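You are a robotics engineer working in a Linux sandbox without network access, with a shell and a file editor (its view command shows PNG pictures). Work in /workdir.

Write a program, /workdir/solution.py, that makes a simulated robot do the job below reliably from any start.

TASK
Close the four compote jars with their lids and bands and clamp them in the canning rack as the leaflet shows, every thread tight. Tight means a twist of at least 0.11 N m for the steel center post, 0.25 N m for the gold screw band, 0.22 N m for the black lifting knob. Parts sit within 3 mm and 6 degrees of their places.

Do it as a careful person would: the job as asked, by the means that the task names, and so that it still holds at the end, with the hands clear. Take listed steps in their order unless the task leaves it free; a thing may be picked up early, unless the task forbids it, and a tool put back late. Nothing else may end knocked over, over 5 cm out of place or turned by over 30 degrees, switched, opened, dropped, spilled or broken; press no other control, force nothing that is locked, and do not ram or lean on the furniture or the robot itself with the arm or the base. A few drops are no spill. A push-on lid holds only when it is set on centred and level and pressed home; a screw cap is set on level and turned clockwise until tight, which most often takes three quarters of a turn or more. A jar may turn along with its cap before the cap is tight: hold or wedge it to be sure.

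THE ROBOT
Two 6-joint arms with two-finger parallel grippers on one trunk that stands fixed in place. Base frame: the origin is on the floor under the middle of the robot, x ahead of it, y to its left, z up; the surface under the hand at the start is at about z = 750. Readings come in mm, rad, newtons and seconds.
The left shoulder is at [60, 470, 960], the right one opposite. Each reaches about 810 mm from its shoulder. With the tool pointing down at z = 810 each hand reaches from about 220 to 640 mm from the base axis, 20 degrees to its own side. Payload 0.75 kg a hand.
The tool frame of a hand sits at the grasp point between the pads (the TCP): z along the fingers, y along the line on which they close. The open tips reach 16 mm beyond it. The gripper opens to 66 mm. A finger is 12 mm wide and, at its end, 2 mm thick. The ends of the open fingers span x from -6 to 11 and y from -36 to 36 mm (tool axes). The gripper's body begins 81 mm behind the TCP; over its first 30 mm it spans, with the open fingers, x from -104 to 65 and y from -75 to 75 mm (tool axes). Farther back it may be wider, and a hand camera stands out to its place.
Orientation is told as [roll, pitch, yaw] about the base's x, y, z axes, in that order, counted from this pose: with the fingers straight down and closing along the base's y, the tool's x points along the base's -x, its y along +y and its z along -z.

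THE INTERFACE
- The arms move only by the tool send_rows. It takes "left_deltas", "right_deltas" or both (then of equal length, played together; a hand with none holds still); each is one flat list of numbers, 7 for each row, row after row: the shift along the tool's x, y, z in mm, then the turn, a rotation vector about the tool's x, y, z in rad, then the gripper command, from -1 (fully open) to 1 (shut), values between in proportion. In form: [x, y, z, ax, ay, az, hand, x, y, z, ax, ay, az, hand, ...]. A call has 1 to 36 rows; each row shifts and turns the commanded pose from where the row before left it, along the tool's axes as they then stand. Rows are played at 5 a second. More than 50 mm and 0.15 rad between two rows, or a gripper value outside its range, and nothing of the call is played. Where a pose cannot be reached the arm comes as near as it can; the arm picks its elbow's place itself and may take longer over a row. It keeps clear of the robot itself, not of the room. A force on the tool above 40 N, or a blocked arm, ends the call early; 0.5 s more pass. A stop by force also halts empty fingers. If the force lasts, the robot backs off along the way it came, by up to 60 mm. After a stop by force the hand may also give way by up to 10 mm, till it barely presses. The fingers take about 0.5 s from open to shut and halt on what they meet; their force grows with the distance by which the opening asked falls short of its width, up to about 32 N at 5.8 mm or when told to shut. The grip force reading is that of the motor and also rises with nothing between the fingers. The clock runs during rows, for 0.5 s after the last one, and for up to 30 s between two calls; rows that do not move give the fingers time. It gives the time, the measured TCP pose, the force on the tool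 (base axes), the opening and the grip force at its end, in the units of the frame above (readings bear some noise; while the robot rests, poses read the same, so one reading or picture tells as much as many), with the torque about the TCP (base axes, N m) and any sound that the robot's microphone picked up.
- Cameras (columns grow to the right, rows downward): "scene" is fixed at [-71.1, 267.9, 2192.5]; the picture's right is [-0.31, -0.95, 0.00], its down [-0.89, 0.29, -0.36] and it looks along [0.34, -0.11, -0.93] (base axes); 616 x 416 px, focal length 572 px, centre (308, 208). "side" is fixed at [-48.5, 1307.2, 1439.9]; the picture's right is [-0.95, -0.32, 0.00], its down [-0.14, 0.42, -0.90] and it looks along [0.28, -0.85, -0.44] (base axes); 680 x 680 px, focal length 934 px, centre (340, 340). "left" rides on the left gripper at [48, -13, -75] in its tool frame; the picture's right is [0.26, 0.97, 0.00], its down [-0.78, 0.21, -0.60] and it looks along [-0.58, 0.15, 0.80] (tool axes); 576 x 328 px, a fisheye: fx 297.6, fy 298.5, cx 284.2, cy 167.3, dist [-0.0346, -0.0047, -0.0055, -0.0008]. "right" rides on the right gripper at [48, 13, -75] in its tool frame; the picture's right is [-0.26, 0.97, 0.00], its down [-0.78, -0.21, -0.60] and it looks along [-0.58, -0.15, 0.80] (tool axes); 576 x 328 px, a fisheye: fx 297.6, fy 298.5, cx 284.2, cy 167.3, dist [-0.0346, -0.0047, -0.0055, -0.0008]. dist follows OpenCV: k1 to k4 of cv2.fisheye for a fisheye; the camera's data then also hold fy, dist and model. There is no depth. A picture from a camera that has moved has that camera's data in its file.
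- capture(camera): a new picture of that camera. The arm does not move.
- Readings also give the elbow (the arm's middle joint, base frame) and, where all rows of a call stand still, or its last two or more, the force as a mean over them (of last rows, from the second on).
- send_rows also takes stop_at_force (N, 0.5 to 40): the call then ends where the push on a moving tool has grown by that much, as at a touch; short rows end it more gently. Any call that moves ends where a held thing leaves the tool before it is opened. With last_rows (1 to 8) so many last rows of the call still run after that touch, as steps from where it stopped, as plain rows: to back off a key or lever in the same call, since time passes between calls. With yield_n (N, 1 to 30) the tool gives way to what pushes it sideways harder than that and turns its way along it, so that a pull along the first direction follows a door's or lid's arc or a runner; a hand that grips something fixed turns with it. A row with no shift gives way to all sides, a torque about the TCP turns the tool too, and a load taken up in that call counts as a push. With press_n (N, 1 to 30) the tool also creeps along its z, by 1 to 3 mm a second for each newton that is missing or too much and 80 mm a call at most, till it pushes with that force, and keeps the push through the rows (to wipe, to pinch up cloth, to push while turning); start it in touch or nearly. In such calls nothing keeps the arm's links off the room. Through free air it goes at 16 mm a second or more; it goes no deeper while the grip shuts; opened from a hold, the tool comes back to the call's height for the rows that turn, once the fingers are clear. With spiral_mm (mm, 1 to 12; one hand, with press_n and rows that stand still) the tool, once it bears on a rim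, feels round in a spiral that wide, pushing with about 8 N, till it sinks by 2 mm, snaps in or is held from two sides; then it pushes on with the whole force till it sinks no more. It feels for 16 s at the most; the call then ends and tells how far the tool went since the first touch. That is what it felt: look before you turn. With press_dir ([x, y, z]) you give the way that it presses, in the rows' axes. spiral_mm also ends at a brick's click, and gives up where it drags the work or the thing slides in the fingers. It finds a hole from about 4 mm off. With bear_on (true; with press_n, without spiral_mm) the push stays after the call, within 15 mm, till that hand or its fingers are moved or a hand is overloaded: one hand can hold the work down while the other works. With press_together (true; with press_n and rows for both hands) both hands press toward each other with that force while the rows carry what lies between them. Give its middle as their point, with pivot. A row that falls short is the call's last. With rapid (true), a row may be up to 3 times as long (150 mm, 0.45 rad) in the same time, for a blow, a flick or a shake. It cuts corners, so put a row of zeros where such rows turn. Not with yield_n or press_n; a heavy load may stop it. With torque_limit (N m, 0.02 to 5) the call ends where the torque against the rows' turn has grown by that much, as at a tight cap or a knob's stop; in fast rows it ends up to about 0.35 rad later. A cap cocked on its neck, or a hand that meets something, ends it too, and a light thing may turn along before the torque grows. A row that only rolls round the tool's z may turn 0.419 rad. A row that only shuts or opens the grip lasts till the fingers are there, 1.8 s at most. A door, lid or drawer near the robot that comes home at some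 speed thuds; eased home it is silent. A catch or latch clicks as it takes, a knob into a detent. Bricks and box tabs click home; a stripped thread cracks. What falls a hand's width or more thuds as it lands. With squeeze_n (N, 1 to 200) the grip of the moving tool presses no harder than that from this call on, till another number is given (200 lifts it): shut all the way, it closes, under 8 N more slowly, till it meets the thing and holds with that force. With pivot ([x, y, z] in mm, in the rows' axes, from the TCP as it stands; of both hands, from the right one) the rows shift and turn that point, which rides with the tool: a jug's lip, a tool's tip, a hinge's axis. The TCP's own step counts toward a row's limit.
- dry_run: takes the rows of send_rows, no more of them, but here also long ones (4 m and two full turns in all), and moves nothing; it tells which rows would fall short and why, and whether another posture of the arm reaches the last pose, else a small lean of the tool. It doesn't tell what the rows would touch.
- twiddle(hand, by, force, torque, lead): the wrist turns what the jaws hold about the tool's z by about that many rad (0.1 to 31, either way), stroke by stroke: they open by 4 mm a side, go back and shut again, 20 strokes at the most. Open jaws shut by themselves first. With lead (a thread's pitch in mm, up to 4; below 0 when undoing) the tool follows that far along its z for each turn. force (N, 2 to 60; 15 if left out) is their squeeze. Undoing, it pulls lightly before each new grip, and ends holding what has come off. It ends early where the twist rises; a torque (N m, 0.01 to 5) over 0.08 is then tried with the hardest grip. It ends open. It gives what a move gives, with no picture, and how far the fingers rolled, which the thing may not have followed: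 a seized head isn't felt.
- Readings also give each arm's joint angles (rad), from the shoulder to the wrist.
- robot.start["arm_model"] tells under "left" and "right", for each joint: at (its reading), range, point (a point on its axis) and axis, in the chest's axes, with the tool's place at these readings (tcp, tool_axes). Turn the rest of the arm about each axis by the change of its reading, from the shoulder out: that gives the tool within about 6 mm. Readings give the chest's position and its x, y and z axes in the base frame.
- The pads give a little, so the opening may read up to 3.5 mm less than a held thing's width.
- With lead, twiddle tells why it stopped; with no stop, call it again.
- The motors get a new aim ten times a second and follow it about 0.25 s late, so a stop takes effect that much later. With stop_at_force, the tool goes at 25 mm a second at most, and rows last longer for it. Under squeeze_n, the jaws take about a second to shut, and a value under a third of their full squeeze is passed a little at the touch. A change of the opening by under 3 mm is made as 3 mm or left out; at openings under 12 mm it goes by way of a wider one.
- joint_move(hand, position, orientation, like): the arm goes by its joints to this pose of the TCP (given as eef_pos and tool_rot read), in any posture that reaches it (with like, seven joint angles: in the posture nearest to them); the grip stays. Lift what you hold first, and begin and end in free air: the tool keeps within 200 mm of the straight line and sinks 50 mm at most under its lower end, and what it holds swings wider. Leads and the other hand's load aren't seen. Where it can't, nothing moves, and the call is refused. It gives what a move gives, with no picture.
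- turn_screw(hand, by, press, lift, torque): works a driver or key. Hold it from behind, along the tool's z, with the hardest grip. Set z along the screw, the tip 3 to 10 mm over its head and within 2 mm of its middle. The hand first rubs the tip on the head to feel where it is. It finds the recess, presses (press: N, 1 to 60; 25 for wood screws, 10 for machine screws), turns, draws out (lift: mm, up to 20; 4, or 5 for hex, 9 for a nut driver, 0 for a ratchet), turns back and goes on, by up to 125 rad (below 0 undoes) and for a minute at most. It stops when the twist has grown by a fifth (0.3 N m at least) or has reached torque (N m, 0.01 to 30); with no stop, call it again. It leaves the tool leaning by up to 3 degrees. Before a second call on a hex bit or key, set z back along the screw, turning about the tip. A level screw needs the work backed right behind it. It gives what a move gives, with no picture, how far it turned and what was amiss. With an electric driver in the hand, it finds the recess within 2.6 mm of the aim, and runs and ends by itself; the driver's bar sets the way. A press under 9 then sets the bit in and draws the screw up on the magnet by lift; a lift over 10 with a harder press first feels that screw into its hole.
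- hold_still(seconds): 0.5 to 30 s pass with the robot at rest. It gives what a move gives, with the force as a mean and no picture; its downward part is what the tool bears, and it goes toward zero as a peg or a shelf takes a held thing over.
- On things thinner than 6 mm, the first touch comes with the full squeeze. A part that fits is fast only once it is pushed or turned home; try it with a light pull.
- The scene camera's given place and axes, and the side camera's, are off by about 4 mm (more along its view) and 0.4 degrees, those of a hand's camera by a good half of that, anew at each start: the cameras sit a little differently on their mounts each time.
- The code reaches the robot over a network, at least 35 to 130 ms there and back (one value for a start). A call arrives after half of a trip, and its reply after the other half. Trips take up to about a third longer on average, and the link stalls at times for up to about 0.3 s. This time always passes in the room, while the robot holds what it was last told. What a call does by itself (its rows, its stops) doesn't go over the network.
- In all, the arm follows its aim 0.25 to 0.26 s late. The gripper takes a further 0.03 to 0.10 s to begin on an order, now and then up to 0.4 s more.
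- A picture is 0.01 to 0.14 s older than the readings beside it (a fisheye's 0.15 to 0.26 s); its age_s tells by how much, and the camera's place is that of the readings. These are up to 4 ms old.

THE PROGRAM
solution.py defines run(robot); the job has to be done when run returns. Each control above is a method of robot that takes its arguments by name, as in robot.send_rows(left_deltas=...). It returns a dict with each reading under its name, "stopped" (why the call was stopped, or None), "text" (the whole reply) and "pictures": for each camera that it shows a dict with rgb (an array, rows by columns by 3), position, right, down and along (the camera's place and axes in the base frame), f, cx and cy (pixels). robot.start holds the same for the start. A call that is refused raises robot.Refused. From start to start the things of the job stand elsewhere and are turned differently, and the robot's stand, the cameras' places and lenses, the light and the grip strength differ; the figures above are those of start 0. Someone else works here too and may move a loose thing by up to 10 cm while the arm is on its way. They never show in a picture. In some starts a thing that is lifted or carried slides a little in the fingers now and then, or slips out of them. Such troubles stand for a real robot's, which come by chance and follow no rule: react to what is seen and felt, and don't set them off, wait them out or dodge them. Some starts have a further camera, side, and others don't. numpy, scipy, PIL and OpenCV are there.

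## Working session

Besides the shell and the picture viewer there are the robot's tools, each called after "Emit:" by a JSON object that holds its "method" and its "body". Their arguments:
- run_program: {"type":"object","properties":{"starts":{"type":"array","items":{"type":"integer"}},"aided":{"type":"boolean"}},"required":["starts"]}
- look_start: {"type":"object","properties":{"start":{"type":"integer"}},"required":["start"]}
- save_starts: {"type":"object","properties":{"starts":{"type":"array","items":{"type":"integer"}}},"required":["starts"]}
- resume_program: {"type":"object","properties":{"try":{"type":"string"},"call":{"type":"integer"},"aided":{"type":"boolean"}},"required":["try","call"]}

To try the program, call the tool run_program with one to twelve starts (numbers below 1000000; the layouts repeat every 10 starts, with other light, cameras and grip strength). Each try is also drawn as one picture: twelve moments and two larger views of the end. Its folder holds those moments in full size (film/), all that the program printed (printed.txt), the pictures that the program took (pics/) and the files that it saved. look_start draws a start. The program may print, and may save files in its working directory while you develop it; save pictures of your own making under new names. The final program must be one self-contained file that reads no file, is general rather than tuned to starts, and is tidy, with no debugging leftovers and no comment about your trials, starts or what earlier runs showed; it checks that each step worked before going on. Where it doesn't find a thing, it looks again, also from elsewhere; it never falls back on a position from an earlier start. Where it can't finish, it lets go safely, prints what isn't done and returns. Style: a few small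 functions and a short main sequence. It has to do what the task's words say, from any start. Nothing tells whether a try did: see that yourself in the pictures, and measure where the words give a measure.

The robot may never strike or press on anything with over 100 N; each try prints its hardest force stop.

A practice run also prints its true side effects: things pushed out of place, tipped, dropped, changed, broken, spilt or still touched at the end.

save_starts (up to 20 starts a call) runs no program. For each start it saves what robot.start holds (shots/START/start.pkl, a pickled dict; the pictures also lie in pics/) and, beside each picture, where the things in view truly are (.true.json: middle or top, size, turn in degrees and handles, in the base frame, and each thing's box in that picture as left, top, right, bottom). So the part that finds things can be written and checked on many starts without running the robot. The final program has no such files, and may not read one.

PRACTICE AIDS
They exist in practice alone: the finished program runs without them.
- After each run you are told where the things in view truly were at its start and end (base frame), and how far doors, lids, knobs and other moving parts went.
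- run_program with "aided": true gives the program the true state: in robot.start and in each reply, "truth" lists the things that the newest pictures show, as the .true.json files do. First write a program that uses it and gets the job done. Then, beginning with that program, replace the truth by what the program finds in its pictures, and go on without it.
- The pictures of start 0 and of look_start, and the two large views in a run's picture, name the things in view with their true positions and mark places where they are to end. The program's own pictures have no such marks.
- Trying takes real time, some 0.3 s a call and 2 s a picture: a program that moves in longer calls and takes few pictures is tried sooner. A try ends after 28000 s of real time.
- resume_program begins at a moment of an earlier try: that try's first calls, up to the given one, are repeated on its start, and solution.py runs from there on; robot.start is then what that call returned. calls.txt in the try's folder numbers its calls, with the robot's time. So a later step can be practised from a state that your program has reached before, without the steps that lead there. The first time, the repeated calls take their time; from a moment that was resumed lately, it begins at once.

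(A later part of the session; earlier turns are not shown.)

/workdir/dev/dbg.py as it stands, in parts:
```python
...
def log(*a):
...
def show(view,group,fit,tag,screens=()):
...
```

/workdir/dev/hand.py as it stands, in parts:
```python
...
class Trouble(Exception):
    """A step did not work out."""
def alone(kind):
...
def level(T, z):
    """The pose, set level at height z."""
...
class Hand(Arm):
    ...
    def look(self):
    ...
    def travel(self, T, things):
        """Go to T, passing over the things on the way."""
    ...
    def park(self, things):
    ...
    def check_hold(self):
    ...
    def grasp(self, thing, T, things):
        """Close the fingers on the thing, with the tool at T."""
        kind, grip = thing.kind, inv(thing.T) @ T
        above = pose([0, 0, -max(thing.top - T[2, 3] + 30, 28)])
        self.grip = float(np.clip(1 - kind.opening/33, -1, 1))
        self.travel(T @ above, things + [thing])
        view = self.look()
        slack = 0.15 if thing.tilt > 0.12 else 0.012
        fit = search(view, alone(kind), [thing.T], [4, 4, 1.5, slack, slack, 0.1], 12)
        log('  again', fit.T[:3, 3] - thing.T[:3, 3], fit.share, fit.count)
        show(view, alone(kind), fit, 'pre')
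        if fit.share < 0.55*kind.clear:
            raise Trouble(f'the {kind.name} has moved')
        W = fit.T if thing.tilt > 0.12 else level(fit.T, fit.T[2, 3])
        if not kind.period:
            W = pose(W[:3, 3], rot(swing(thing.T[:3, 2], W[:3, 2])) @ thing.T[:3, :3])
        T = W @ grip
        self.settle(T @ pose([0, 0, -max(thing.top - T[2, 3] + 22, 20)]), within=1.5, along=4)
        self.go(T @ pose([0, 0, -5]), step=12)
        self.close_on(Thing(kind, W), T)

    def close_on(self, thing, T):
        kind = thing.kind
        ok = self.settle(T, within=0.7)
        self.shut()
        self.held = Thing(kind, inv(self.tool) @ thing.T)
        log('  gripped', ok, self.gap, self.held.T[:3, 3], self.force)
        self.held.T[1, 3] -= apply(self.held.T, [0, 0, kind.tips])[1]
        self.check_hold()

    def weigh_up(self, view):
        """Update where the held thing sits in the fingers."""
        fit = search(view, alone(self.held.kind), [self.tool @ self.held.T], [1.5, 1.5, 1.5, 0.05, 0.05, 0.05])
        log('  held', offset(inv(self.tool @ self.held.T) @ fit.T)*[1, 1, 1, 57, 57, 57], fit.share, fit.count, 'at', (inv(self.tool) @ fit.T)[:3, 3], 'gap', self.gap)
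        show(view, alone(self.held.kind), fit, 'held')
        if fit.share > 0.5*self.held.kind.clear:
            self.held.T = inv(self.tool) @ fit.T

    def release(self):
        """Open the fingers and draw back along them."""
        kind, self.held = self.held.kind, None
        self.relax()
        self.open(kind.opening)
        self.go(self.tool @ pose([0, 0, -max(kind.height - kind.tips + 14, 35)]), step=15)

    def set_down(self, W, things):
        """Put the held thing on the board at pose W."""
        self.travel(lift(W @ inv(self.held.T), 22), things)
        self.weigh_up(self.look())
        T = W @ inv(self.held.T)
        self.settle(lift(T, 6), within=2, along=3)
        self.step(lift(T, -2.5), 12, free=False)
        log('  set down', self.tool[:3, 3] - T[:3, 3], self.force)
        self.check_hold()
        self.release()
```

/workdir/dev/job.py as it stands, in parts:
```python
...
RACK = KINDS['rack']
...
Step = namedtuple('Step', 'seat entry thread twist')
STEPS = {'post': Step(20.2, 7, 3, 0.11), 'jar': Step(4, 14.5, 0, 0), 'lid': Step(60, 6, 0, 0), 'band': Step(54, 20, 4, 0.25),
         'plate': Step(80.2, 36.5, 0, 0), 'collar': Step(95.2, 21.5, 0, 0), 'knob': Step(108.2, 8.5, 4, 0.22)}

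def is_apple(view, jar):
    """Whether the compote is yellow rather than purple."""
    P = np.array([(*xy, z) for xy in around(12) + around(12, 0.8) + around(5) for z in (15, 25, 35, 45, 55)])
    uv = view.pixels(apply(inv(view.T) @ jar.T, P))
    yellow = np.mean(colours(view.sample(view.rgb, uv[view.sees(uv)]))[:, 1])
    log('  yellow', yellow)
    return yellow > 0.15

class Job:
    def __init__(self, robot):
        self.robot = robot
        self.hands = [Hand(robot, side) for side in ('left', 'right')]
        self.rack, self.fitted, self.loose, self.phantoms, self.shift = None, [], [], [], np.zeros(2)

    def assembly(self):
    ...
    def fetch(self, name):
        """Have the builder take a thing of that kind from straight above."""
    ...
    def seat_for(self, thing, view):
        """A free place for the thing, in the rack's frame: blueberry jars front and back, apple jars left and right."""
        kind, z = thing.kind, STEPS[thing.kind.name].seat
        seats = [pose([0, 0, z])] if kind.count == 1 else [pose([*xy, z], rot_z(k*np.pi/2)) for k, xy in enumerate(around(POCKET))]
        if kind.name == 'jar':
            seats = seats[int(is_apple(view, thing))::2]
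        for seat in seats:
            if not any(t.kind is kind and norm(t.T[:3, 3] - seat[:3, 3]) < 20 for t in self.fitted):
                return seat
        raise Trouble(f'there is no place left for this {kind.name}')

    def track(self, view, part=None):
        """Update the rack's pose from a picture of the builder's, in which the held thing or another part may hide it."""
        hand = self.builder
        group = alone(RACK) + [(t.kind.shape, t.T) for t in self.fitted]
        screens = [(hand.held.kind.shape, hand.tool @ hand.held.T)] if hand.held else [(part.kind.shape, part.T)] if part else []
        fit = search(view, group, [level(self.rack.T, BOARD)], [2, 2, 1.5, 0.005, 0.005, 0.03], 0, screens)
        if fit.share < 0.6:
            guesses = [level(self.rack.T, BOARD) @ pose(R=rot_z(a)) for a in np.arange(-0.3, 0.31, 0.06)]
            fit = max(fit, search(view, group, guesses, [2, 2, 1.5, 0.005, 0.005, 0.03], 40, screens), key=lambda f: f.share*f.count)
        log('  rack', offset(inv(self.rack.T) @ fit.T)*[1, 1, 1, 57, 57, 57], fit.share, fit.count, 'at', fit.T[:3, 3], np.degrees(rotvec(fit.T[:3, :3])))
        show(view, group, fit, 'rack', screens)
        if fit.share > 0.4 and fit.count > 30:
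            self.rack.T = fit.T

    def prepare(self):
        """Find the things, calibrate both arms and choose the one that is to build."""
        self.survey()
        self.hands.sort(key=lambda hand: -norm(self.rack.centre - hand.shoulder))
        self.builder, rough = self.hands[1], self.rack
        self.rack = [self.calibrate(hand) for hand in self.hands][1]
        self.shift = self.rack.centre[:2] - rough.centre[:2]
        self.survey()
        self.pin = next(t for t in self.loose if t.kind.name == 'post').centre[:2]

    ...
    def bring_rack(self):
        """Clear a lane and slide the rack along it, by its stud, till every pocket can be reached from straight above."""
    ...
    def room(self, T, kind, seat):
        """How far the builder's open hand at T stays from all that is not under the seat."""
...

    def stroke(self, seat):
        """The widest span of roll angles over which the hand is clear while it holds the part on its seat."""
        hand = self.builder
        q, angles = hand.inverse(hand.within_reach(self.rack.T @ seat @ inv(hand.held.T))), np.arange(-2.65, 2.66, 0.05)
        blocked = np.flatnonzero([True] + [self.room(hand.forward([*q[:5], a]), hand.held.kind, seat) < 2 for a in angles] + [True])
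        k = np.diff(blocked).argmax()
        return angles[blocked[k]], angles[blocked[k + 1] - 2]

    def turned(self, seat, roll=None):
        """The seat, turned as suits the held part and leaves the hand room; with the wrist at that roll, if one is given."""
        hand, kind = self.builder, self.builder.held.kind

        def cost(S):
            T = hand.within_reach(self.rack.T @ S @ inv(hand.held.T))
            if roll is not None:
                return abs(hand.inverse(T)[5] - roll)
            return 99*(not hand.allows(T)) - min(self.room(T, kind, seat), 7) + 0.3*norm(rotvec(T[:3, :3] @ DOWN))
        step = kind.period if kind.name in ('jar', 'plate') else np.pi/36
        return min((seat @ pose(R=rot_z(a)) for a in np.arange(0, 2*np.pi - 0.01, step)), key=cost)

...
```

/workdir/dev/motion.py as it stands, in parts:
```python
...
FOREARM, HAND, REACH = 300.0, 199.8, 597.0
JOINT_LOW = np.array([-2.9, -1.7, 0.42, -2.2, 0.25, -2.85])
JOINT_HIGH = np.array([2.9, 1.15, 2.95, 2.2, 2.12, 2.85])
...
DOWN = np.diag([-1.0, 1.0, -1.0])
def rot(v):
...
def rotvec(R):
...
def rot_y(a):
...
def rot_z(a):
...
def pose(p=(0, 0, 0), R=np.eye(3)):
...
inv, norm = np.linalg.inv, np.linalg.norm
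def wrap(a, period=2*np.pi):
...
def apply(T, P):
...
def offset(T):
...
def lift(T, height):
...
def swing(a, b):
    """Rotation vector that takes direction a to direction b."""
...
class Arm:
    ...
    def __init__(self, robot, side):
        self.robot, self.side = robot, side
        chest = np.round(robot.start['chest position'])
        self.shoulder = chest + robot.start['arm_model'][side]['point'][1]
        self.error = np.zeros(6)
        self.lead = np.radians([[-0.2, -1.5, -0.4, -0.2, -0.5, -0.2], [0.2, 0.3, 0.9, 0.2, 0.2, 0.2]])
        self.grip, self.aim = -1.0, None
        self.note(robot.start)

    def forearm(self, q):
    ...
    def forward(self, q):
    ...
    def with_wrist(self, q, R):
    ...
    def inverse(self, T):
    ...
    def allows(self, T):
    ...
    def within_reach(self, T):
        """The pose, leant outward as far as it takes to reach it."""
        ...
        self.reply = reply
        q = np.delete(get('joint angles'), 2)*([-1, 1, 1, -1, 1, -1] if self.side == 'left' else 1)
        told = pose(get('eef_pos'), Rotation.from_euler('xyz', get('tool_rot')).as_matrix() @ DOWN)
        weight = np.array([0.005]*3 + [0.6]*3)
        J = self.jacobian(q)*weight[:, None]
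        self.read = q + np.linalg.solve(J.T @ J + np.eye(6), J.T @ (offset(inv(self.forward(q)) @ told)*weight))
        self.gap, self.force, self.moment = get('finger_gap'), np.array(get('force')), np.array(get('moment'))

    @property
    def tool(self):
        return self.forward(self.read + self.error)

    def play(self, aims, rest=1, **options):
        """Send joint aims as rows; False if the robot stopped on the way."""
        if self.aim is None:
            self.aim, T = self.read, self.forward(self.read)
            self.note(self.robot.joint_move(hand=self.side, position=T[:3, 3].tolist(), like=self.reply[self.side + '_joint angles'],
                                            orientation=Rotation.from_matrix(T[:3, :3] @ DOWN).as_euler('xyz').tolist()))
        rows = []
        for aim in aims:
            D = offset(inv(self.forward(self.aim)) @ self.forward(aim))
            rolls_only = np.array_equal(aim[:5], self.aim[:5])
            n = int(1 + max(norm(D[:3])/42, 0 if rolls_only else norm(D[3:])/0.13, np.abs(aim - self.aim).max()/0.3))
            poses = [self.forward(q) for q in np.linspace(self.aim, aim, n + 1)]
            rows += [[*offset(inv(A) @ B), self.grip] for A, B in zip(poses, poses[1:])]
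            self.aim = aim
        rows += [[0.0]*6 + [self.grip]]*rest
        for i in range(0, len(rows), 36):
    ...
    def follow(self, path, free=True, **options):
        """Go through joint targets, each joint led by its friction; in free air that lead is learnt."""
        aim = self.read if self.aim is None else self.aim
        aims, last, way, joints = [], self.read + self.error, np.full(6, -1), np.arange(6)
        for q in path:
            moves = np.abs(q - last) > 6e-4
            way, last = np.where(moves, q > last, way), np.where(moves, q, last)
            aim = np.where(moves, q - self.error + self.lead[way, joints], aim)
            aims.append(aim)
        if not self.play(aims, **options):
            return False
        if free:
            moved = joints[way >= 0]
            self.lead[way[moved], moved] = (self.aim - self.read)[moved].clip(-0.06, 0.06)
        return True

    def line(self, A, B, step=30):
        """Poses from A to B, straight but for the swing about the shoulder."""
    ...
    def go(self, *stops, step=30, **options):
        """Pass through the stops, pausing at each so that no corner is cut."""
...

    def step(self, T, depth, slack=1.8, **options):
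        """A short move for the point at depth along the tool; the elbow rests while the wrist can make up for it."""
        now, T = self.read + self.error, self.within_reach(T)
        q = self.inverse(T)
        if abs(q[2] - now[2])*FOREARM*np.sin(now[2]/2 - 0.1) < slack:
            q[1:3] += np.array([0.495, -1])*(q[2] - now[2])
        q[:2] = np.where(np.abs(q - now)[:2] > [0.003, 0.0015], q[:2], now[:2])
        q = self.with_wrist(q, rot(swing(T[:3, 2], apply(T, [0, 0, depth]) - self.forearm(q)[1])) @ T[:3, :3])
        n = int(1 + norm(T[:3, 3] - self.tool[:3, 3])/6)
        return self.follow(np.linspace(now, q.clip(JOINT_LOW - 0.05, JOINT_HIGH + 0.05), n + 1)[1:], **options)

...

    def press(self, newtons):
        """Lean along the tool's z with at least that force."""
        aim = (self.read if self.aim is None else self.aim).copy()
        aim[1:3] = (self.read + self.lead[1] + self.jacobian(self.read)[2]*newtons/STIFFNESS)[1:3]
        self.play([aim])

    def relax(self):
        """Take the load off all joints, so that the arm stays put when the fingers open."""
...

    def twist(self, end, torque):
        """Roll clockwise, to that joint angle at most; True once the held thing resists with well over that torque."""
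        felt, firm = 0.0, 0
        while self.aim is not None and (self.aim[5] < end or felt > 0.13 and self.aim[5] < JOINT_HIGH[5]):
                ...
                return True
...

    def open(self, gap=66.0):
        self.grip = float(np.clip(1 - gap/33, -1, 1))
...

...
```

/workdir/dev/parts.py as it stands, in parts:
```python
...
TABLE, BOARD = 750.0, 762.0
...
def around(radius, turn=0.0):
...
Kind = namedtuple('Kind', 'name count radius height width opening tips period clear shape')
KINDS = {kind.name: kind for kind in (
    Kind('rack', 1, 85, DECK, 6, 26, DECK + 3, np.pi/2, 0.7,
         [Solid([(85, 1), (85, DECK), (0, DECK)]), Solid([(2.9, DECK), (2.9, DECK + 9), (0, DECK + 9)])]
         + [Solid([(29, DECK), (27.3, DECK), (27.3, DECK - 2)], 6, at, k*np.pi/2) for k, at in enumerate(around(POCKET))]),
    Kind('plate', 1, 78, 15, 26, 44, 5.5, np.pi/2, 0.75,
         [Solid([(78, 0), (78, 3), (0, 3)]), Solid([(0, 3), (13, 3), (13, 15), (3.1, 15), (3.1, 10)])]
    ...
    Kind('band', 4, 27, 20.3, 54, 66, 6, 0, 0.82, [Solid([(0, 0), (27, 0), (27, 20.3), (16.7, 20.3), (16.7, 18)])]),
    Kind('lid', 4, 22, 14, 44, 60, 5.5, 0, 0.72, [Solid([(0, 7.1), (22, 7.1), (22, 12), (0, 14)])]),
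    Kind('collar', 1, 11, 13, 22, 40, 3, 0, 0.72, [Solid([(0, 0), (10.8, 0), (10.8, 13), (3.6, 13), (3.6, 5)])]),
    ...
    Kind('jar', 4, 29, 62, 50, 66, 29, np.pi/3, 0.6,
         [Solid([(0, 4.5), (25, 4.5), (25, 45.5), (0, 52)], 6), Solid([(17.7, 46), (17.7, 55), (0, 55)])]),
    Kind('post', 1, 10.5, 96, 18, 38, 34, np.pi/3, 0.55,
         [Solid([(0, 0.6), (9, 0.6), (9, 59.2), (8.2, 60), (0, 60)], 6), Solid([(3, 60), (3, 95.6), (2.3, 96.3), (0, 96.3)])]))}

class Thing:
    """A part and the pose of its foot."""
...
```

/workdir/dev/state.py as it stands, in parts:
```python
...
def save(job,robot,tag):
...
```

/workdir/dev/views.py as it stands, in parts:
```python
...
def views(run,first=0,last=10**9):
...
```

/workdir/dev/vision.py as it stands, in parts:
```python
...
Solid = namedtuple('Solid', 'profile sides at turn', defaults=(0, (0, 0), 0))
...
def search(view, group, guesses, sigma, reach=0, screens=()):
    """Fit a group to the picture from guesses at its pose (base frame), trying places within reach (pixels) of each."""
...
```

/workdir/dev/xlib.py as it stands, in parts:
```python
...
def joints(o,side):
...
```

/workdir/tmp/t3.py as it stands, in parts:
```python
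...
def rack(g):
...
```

View /workdir/tmp/a.png

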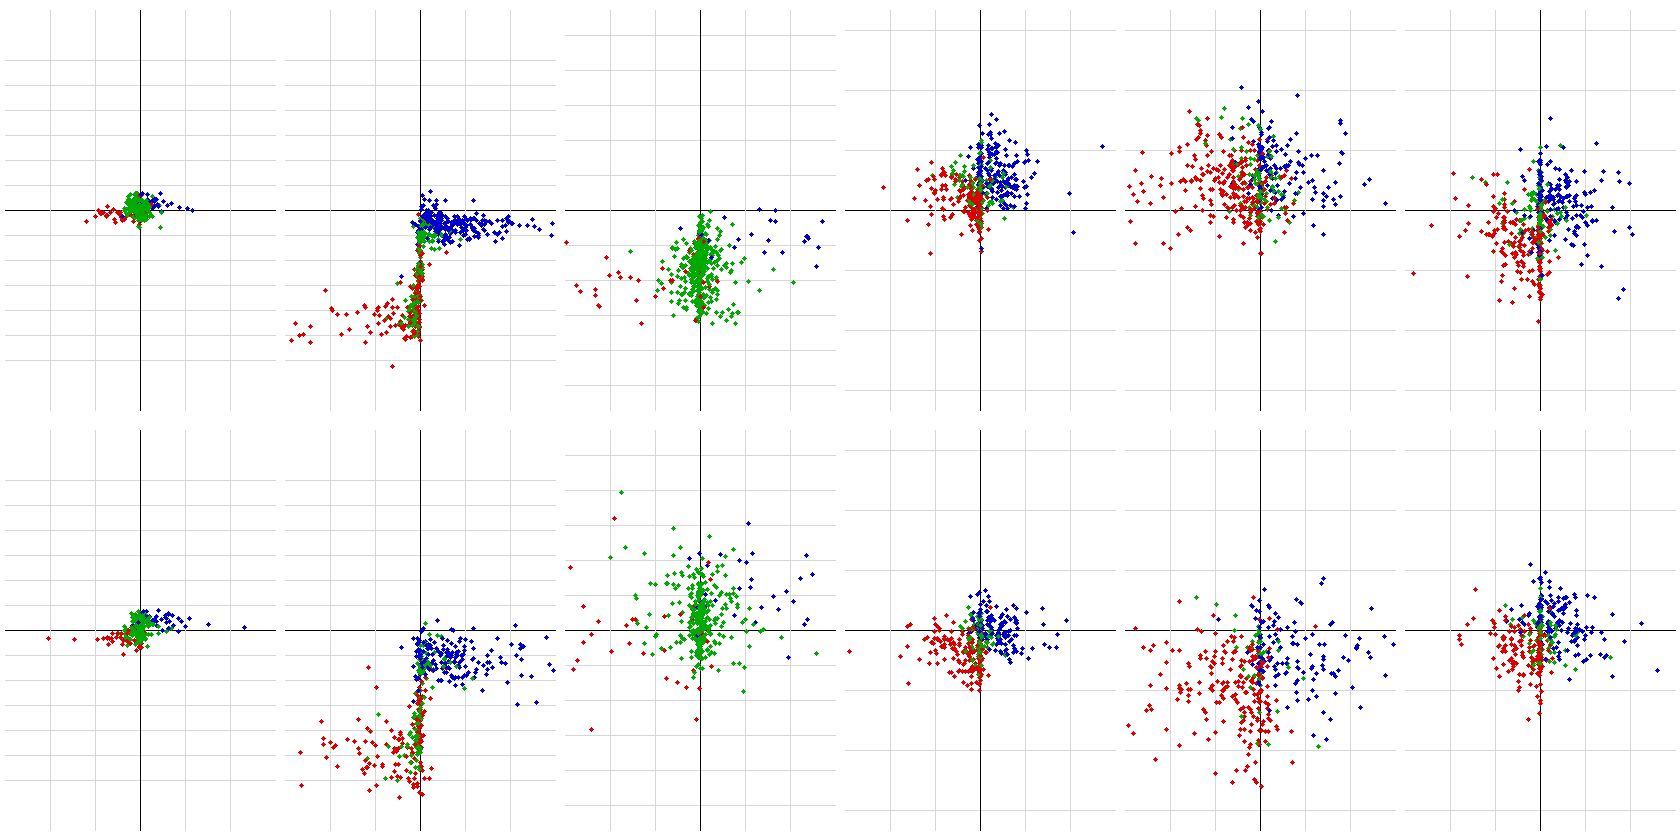

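```bash
cd /workdir; cp -r dev tmp/dev_010; python3 - <<'EOF'
import re
def sub(path,old,new):
    s=open(path).read(); assert s.count(old)==1,(path,old,s.count(old)); open(path,'w').write(s.replace(old,new))
def between(path,a,b,new):
    s=open(path).read(); i=s.index(a); j=s.index(b,i) if b else len(s); open(path,'w').write(s[:i]+new+s[j:])
m='dev/motion.py'
sub(m,"[[-0.2, -1.5, -0.4, -0.2, -0.5, -0.2], [0.2, 0.3, 0.9, 0.2, 0.2, 0.2]]","[[-0.2, -1.5, -0.4, -0.03, -0.08, -0.08], [0.2, 0.3, 0.9, 0.03, 0.08, 0.08]]")
sub(m,"""            moved = joints[way >= 0]
            self.lead[way[moved], moved] = (self.aim - self.read)[moved].clip(-0.06, 0.06)
""","""            change = ((self.aim - self.read).clip(-0.06, 0.06) - self.lead[way, joints])*(way >= 0)
            self.lead[way[:3], joints[:3]] += change[:3]
            self.lead[:, 3:] += 0.6*change[3:]
""")
between(m,"    def step(self","    def press(",'''    def solve(self, T, depth, slack):
        """Joint angles that put the point at depth along the tool where it is at T, the wrist making up for small errors of waist and elbow."""
        now, T = self.q, self.within_reach(T)
        q, point = self.inverse(T), apply(T, [0, 0, depth])
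        if abs(q[2] - now[2])*FOREARM*np.sin(now[2]/2 - 0.1) < slack:
            q[1:3] += np.array([0.495, -1])*(q[2] - now[2])
        if abs(q[0] - now[0]) < 0.003:
            q[0] = now[0]
        for _ in range(3):
            q = self.with_wrist(q, rot(swing(T[:3, 2], point - self.forearm(q)[1])) @ T[:3, :3])
            q[1] += (apply(self.forward(q), [0, 0, depth]) - point)[2]/self.lever
        return q.clip(JOINT_LOW - 0.05, JOINT_HIGH + 0.05)

    def step(self, T, depth=12.0):
        """A short move that may meet resistance."""
        self.follow(np.linspace(self.q, self.solve(T, depth, 3.5), 3)[1:], free=False)

    def sink(self, height):
        """Lower the hand with the shoulder alone, which keeps it best in line."""
        self.follow([self.q + [0, k*height/self.lever, 0, 0, 0, 0] for k in (0.5, 1)], free=False)

    def settle(self, T, depth=12.0, within=0.7, short=(-1.3, 1.3)):
        """Line the point at depth along the tool up with where it is at T, so far short of it that sinking would get it there."""
        T = self.within_reach(T)
        for _ in range(12):
            now, q = self.q, self.solve(T, depth, 2.2)
            ahead = inv(T) @ self.forward([now[0], q[1], *now[2:]])
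            high_enough = short[0] < (q[1] - now[1])*self.lever < short[1]
            if high_enough and norm(apply(ahead, [0, 0, depth])[:2]) < within and norm(offset(ahead)[3:]) < 0.028:
                log('    settled', _)
                return True
            q[1] = now[1] if high_enough else q[1] - np.mean(short)/self.lever
            move = (q - now)*(np.abs(q - now) > [0, 0, 0, within/330, within/330, 0.014])
            run_up = -np.sign(move)*(np.abs(move) < 0.008)*[0, 0, 0, 0.008, 0.008, 0]  # the wrist sticks on shorter moves
            n = int(1 + norm(self.forward(q)[:3, 3] - self.tool[:3, 3])/6)
            if not self.follow([now + run_up]*2*bool(run_up.any()) + list(np.linspace(now + run_up, now + move, n + 1)[1:])):
                break
        log('    settled not')
        return False

''')
sub(m,'''    @property
    def tool(self):
        return self.forward(self.read + self.error)
''','''    @property
    def q(self):
        return self.read + self.error

    @property
    def tool(self):
        return self.forward(self.q)

    @property
    def lever(self):
        return norm((self.tool[:3, 3] - self.shoulder)[:2])
''')
sub(m,"aims, last, way, joints = [], self.read + self.error,","aims, last, way, joints = [], self.q,")
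between(m,"    def twist(","    def open(",'''    def roll(self, angles, **options):
        aim = self.read if self.aim is None else self.aim
        self.play([aim + [0, 0, 0, 0, 0, a] for a in angles], rest=0, **options)
        log('    roll', self.read[5], -self.moment @ self.forward(self.read)[:3, 2], 'p', self.tool[:3, 3], self.reply['stopped'])
        return -self.moment @ self.forward(self.read)[:3, 2]

    def twist(self, end, torque):
        """Roll clockwise, to about that joint angle at most; True once the held thing resists with well over that torque."""
        felt, firm = self.roll(np.arange(0.1, end - self.read[5], 0.1), torque_limit=0.13), 0
        for _ in range(40):
            if self.read[5] > min(end + (0.25 if felt > 0.13 else -0.15), JOINT_HIGH[5]):
                break
            felt = self.roll([0.2 if felt < 0.1 and self.reply['stopped'] is None else 0.05])
            firm = (firm + 1)*(felt > 1.1*torque + 0.08)
            if firm > 2 or firm > 1 and felt > 1.3*torque + 0.1:
                return True
        return False

''')
p='dev/parts.py'
sub(p,"Kind('lid', 4, 22, 14, 44, 60, 5.5, 0, 0.72, [Solid([(0, 7.1), (22, 7.1), (22, 12), (0, 14)])])","Kind('lid', 4, 22, 14, 44, 60, 6.5, 0, 0.78, [Solid([(0, 8.4), (22.15, 8.4), (22.15, 13.2), (0, 14.2)])])")
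sub(p,"[Solid([(0, 4.5), (25, 4.5), (25, 45.5), (0, 52)], 6)","[Solid([(0, 5), (25, 5), (25, 45.6), (0, 52)], 6)")
sub(p,"[Solid([(0, 0.6), (9, 0.6), (9, 59.2), (8.2, 60), (0, 60)], 6), Solid([(3, 60), (3, 95.6), (2.3, 96.3), (0, 96.3)])]","[Solid([(0, 1), (9, 1), (9, 59.4), (0, 60.5)], 6), Solid([(3, 60), (3, 95.5), (0, 96.3)])]")
h='dev/hand.py'
sub(h,"within=1.5, along=4)","within=2, short=(-4, 4))")
sub(h,"ok = self.settle(T, within=0.7)","ok = self.settle(T, within=0.9)")
sub(h,"""        self.settle(lift(T, 6), within=2, along=3)
        self.step(lift(T, -2.5), 12, free=False)
""","""        self.settle(T, within=2.5, short=(3, 9))
        self.step(lift(T, -2.5))
""")
between(h,"    def weigh_up(","    def release(",'''    def weigh_up(self, view):
        """Update where the held thing sits in the fingers, in which it may have slid or swung."""
        kind, pads = self.held.kind, self.tool @ pose([3, 0, 11])
        fit = search(view, alone(kind), [self.tool @ self.held.T], [1.5, 1.5, 1.5, 0.05, 0.05, 0.05])
        if fit.share < 0.8*kind.clear:
            guesses = [pads @ pose([0, 0, down], rot_y(a)) @ inv(pads) @ self.tool @ self.held.T for down in (0, 5, 10) for a in np.arange(-0.6, 0.7, 0.2)]
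            other = search(view, alone(kind), guesses, [3, 3, 3, 0.12, 0.12, 0.1], 20)
            log('  slid?', fit.share, other.share, offset(inv(self.tool @ self.held.T) @ other.T)*[1, 1, 1, 57, 57, 57])
            fit = other if other.share > fit.share + 0.12 else fit
        log('  held', offset(inv(self.tool @ self.held.T) @ fit.T)*[1, 1, 1, 57, 57, 57], fit.share, fit.count, 'at', (inv(self.tool) @ fit.T)[:3, 3], 'gap', self.gap)
        show(view, alone(kind), fit, 'held')
        if fit.share > 0.5*kind.clear:
            self.held.T = inv(self.tool) @ fit.T

''')
j='dev/job.py'
between(j,"STEPS = {","def is_apple",'''STEPS = {'post': Step(20.2, 7, 3, 0.11), 'jar': Step(5, 13.5, 0, 0), 'lid': Step(61, 6, 0, 0), 'band': Step(56.7, 18, 5, 0.25),
         'plate': Step(80.2, 36.3, 0, 0), 'collar': Step(95.2, 21.3, 0, 0), 'knob': Step(108.2, 8.3, 4, 0.22)}

''')
sub(j,"""        self.rack, self.fitted, self.loose, self.phantoms, self.shift = None, [], [], [], np.zeros(2)
""","""        self.rack, self.fitted, self.loose, self.phantoms = None, [], [], []
        self.shift, self.seat = np.zeros(2), None
""")
between(j,"        for seat in seats:","    def prepare(",'''        for seat in seats:
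            stack = self.stack(seat)
            if not any(t.kind is kind for t in stack):
                return pose([*stack[-1].T[:2, 3], z]) if stack else seat
        raise Trouble(f'there is no place left for this {kind.name}')

    def stack(self, seat):
        """The fitted parts that share the seat's axis."""
        return [t for t in self.fitted if norm(t.T[:2, 3] - seat[:2, 3]) < 20]

    def track(self, view, part=None):
        """Update the rack's pose from a picture of the builder's, in which the held thing or another part may hide it."""
        hand, was, sigma = self.builder, level(self.rack.T, BOARD), [2, 2, 0.7, 0.004, 0.004, 0.03]
        group = alone(RACK) + [(t.kind.shape, t.T) for t in self.fitted]
        screens = [(hand.held.kind.shape, hand.tool @ hand.held.T)] if hand.held else [(part.kind.shape, part.T)] if part else []
        fit = search(view, group, [was], sigma, 0, screens)
        if fit.share < 0.55:
            guesses = [was @ pose(R=rot_z(a)) for a in np.arange(-0.3, 0.31, 0.06)]
            other = search(view, group, guesses, sigma, 40, screens)
            fit = other if other.count > 1.15*fit.count + 5 else fit
        log('  rack', offset(inv(self.rack.T) @ fit.T)*[1, 1, 1, 57, 57, 57], fit.share, fit.count, 'at', fit.T[:3, 3], np.degrees(rotvec(fit.T[:3, :3])))
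        show(view, group, fit, 'rack', screens)
        if fit.share > 0.4 and fit.count > 30:
            self.rack.T = fit.T

''')
between(j,"    def stroke(",None,'''    def stroke(self, kind, seat):
        """The widest span of roll angles over which the hand is clear while it holds a part on its seat."""
        hand, angles = self.builder, np.arange(-2.65, 2.66, 0.05)
        q = hand.inverse(hand.within_reach(self.rack.T @ seat @ top_grip(kind)))
        blocked = np.flatnonzero([True] + [self.room(hand.forward([*q[:5], a]), kind, seat) < 2 for a in angles] + [True])
        k = np.diff(blocked).argmax()
        return angles[blocked[k]], angles[blocked[k + 1] - 2]

    def turned(self, kind, seat, grip):
        """The seat, turned as suits the part and leaves room for a hand with that grip; for a thread, to the start of a stroke."""
        hand, start = self.builder, STEPS[kind.name].twist and self.stroke(kind, seat)[0]

        def cost(S):
            T = hand.within_reach(self.rack.T @ S @ grip)
            if STEPS[kind.name].twist:
                return wrap(hand.inverse(T)[5] - start - 1, 99) + 99*(hand.inverse(T)[5] < start)
            return 99*(not hand.allows(T)) - min(self.room(T, kind, seat), 7) + 0.3*norm(rotvec(T[:3, :3] @ DOWN))
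        step = kind.period if kind.name in ('jar', 'plate') or kind.period and not hand.held else np.pi/36
        return min((seat @ pose(R=rot_z(a)) for a in np.arange(0, 2*np.pi - 0.01, step)), key=cost)

    def over(self, seat, height):
        """The tool's pose with the held part that high over its seat."""
        return self.rack.T @ lift(seat, height) @ inv(self.builder.held.T)

    def standing(self, seat):
        """Where the held part's foot is, counted from its seat."""
        return offset(inv(self.rack.T @ seat) @ self.builder.tool @ self.builder.held.T)*[1, 1, 1, 57.3, 57.3, 57.3]

    def lower(self, seat, step):
        """From just over its entry, lower the held part as far as it goes; True if that is home, or the start of its thread."""
        hand = self.builder
        hand.sink(self.standing(seat)[2] - step.entry + 2.5)
        log('  enter', self.standing(seat), hand.force)
        for _ in range(14):
            was = self.standing(seat)[2]
            if was > step.thread + 4:
                hand.step(self.over(seat, max(was - 6, step.thread)), hand.held.T[2, 3])
                log('  down', self.standing(seat), hand.force)
            if self.standing(seat)[2] > was - 1.5:
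                hand.press(2)
                log('  press', self.standing(seat), hand.force)
            if self.standing(seat)[2] > was - 1:
                break
        hand.check_hold()
        return self.standing(seat)[2] < step.thread + min((step.entry - step.thread)/2 + 0.3, 4)

    def insert(self, seat, step):
        """Put the held part on its seat, or on the start of its thread; if it misses, try a little to each side."""
        hand, kind = self.builder, self.builder.held.kind
        hand.travel(self.over(seat, step.entry + 20), self.around())
        for k, side in enumerate([(0, 0)]*3 + around(1.0) + around(1.8, np.pi/4)):
            aside = pose([*side, 0]) @ seat
            for within, short in ((2, (3, 9)), (0.5 if kind.count == 1 else 0.7, (1.8, 5.5)))[k > 0:]:
                hand.weigh_up(hand.look())
                if hand.held.T[2, 2] > -0.985 or abs(hand.held.T[2, 3] - kind.tips - 16) > 7:
                    raise Trouble(f'the {kind.name} has slid in the fingers')
                self.track(hand.view)
                ok = hand.settle(self.over(aside, step.entry), hand.held.T[2, 3], within, short)
                log('  lined up', k, ok, self.standing(aside))
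                hand.check_hold()
            if self.lower(aside, step):
                return
            hand.go(self.over(aside, step.entry + 6), step=8)
        raise Trouble(f'the {kind.name} does not go onto its seat')

    def sight(self, kind, seat):
        """Look at a part that should be on its seat, and at the rack under it; its pose in the rack, or None if it is not there."""
        view = self.builder.look()
        self.track(view, Thing(kind, self.rack.T @ seat))
        screens = [(t.kind.shape, t.T) for t in self.assembly()]
        fit = search(view, alone(kind), [self.rack.T @ seat], [1.5, 1.5, 1, 0.01, 0.01, 0.08], 0, screens)
        if fit.share < 0.7*kind.clear:
            guesses = [self.rack.T @ seat @ pose(R=rot_z(a)) for a in np.arange(0, kind.period + 0.01, 0.15)]
            other = search(view, alone(kind), guesses, [1.5, 1.5, 1, 0.01, 0.01, 0.08], 10, screens)
            fit = other if other.share > fit.share + 0.08 else fit
        log('  sighted', kind.name, offset(inv(self.rack.T @ seat) @ fit.T)*[1, 1, 1, 57, 57, 57], fit.share, fit.count)
        show(view, alone(kind), fit, 'sight', screens)
        return inv(self.rack.T) @ fit.T if fit.share > 0.6*kind.clear else None

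    def regrip(self, kind, seat, roll):
        """Let go of a part that is on its thread, roll back and take it again, centred by sight."""
        hand = self.builder
        hand.held = None
        hand.relax()
        hand.open(kind.opening)
        back = hand.read[5] - roll + 0.1
        hand.follow([hand.q - [0, 0, 0, 0, 0, back - (back % kind.period if kind.period else 0.1)]])
        facing = level(inv(self.rack.T) @ hand.tool @ inv(top_grip(kind)), 0)[:3, :3]
        found = self.sight(kind, lift(pose(seat[:3, 3], facing), STEPS[kind.name].thread/2))
        if found is None:
            raise Trouble(f'the {kind.name} has left its seat')
        W = self.rack.T @ pose(found[:3, 3], facing)
        hand.close_on(Thing(kind, W), W @ top_grip(kind))
        hand.press(1)

    def screw(self, seat, step):
        """Turn the held part stroke by stroke till it is tight."""
        hand, kind = self.builder, self.builder.held.kind
        start, end = self.stroke(kind, seat)
        for stroke in range(12):
            tight = hand.twist(end, step.twist)
            log('  stroke', stroke, tight, self.standing(seat), hand.gap, hand.reply['stopped'])
            hand.check_hold()
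            if tight:
                return
            if stroke == 0 and kind.count == 1:
                was = hand.tool[2, 3]
                hand.step(lift(hand.tool, 8))
                log('  pull', hand.tool[2, 3] - was, hand.force)
                if hand.tool[2, 3] - was > 4.5:
                    self.seat = None
                    raise Trouble(f'the thread of the {kind.name} has not caught')
            self.regrip(kind, seat, start)
        raise Trouble(f'the {kind.name} does not get tight')

    def fit(self, name):
        """Fetch a part of that kind, fit it and see that it sits where it should."""
        hand, kind, step = self.builder, KINDS[name], STEPS[name]
        log('=== fit', name)
        if name == 'plate':
            hand.travel(self.rack.T @ pose([0, 0, step.seat + step.entry + kind.tips + 20], DOWN), self.around())
            self.track(hand.look())
        seat = self.fetch(name)
        seat = self.turned(kind, seat, inv(hand.held.T))
        log('  room', self.room(self.over(seat, 0), kind, seat))
        self.insert(seat, step)
        self.seat = seat
        if step.twist:
            self.screw(seat, step)
        seat = pose(seat[:3, 3], level(inv(self.rack.T) @ hand.tool @ hand.held.T, 0)[:3, :3]) if step.twist else seat
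        hand.release()
        found = self.sight(kind, seat)
        found = seat if found is None else level(found, step.seat)
        if kind.count == 1:
            found[:2, 3] = 0
        self.fitted.append(Thing(kind, found))
        for part in self.stack(seat):
            part.T[:2, 3] = found[:2, 3]
        self.phantoms, self.seat = [], None
''')
sub(j,"def is_apple(",'''def top_grip(kind):
    """The tool's pose on an upright part, in the part's frame."""
    return pose([0, 0, kind.tips + 16], rot_z(-np.pi/2) @ DOWN) @ pose([-0.5, 0, 0])

def is_apple(''')
sub(j,"return wrap(hand.inverse(T)[5] - start - 1, 99) + 99*(hand.inverse(T)[5] < start)","return abs(hand.inverse(T)[5] - start)")
sub(j,"step = kind.period if kind.name in ('jar', 'plate') or kind.period and not hand.held else np.pi/36","step = kind.period if kind.name in ('jar', 'plate') else np.pi/36")
EOF
cat > solution.py <<'EOF'
import sys; sys.path.insert(0,'/workdir/dev')
from job import *; from rec import *; import dbg, traceback, state
def run(robot):
    robot=dbg.robot=Rec(robot)
    try: main(robot)
    except Exception: log(traceback.format_exc()); print(traceback.format_exc()[-200:])
def main(robot):
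    job=Job(robot);job.prepare();state.save(job,robot,'prepared')
    job.bring_rack()
    for name in ('post','plate','collar','knob'):
        state.save(job,robot,name)
        job.fit(name)
    for h in job.hands: h.park(job.around())
    log('=== done')
EOF
python3 -c "
import sys; sys.path.insert(0,'dev'); import job"
```

```text
(no output)
```

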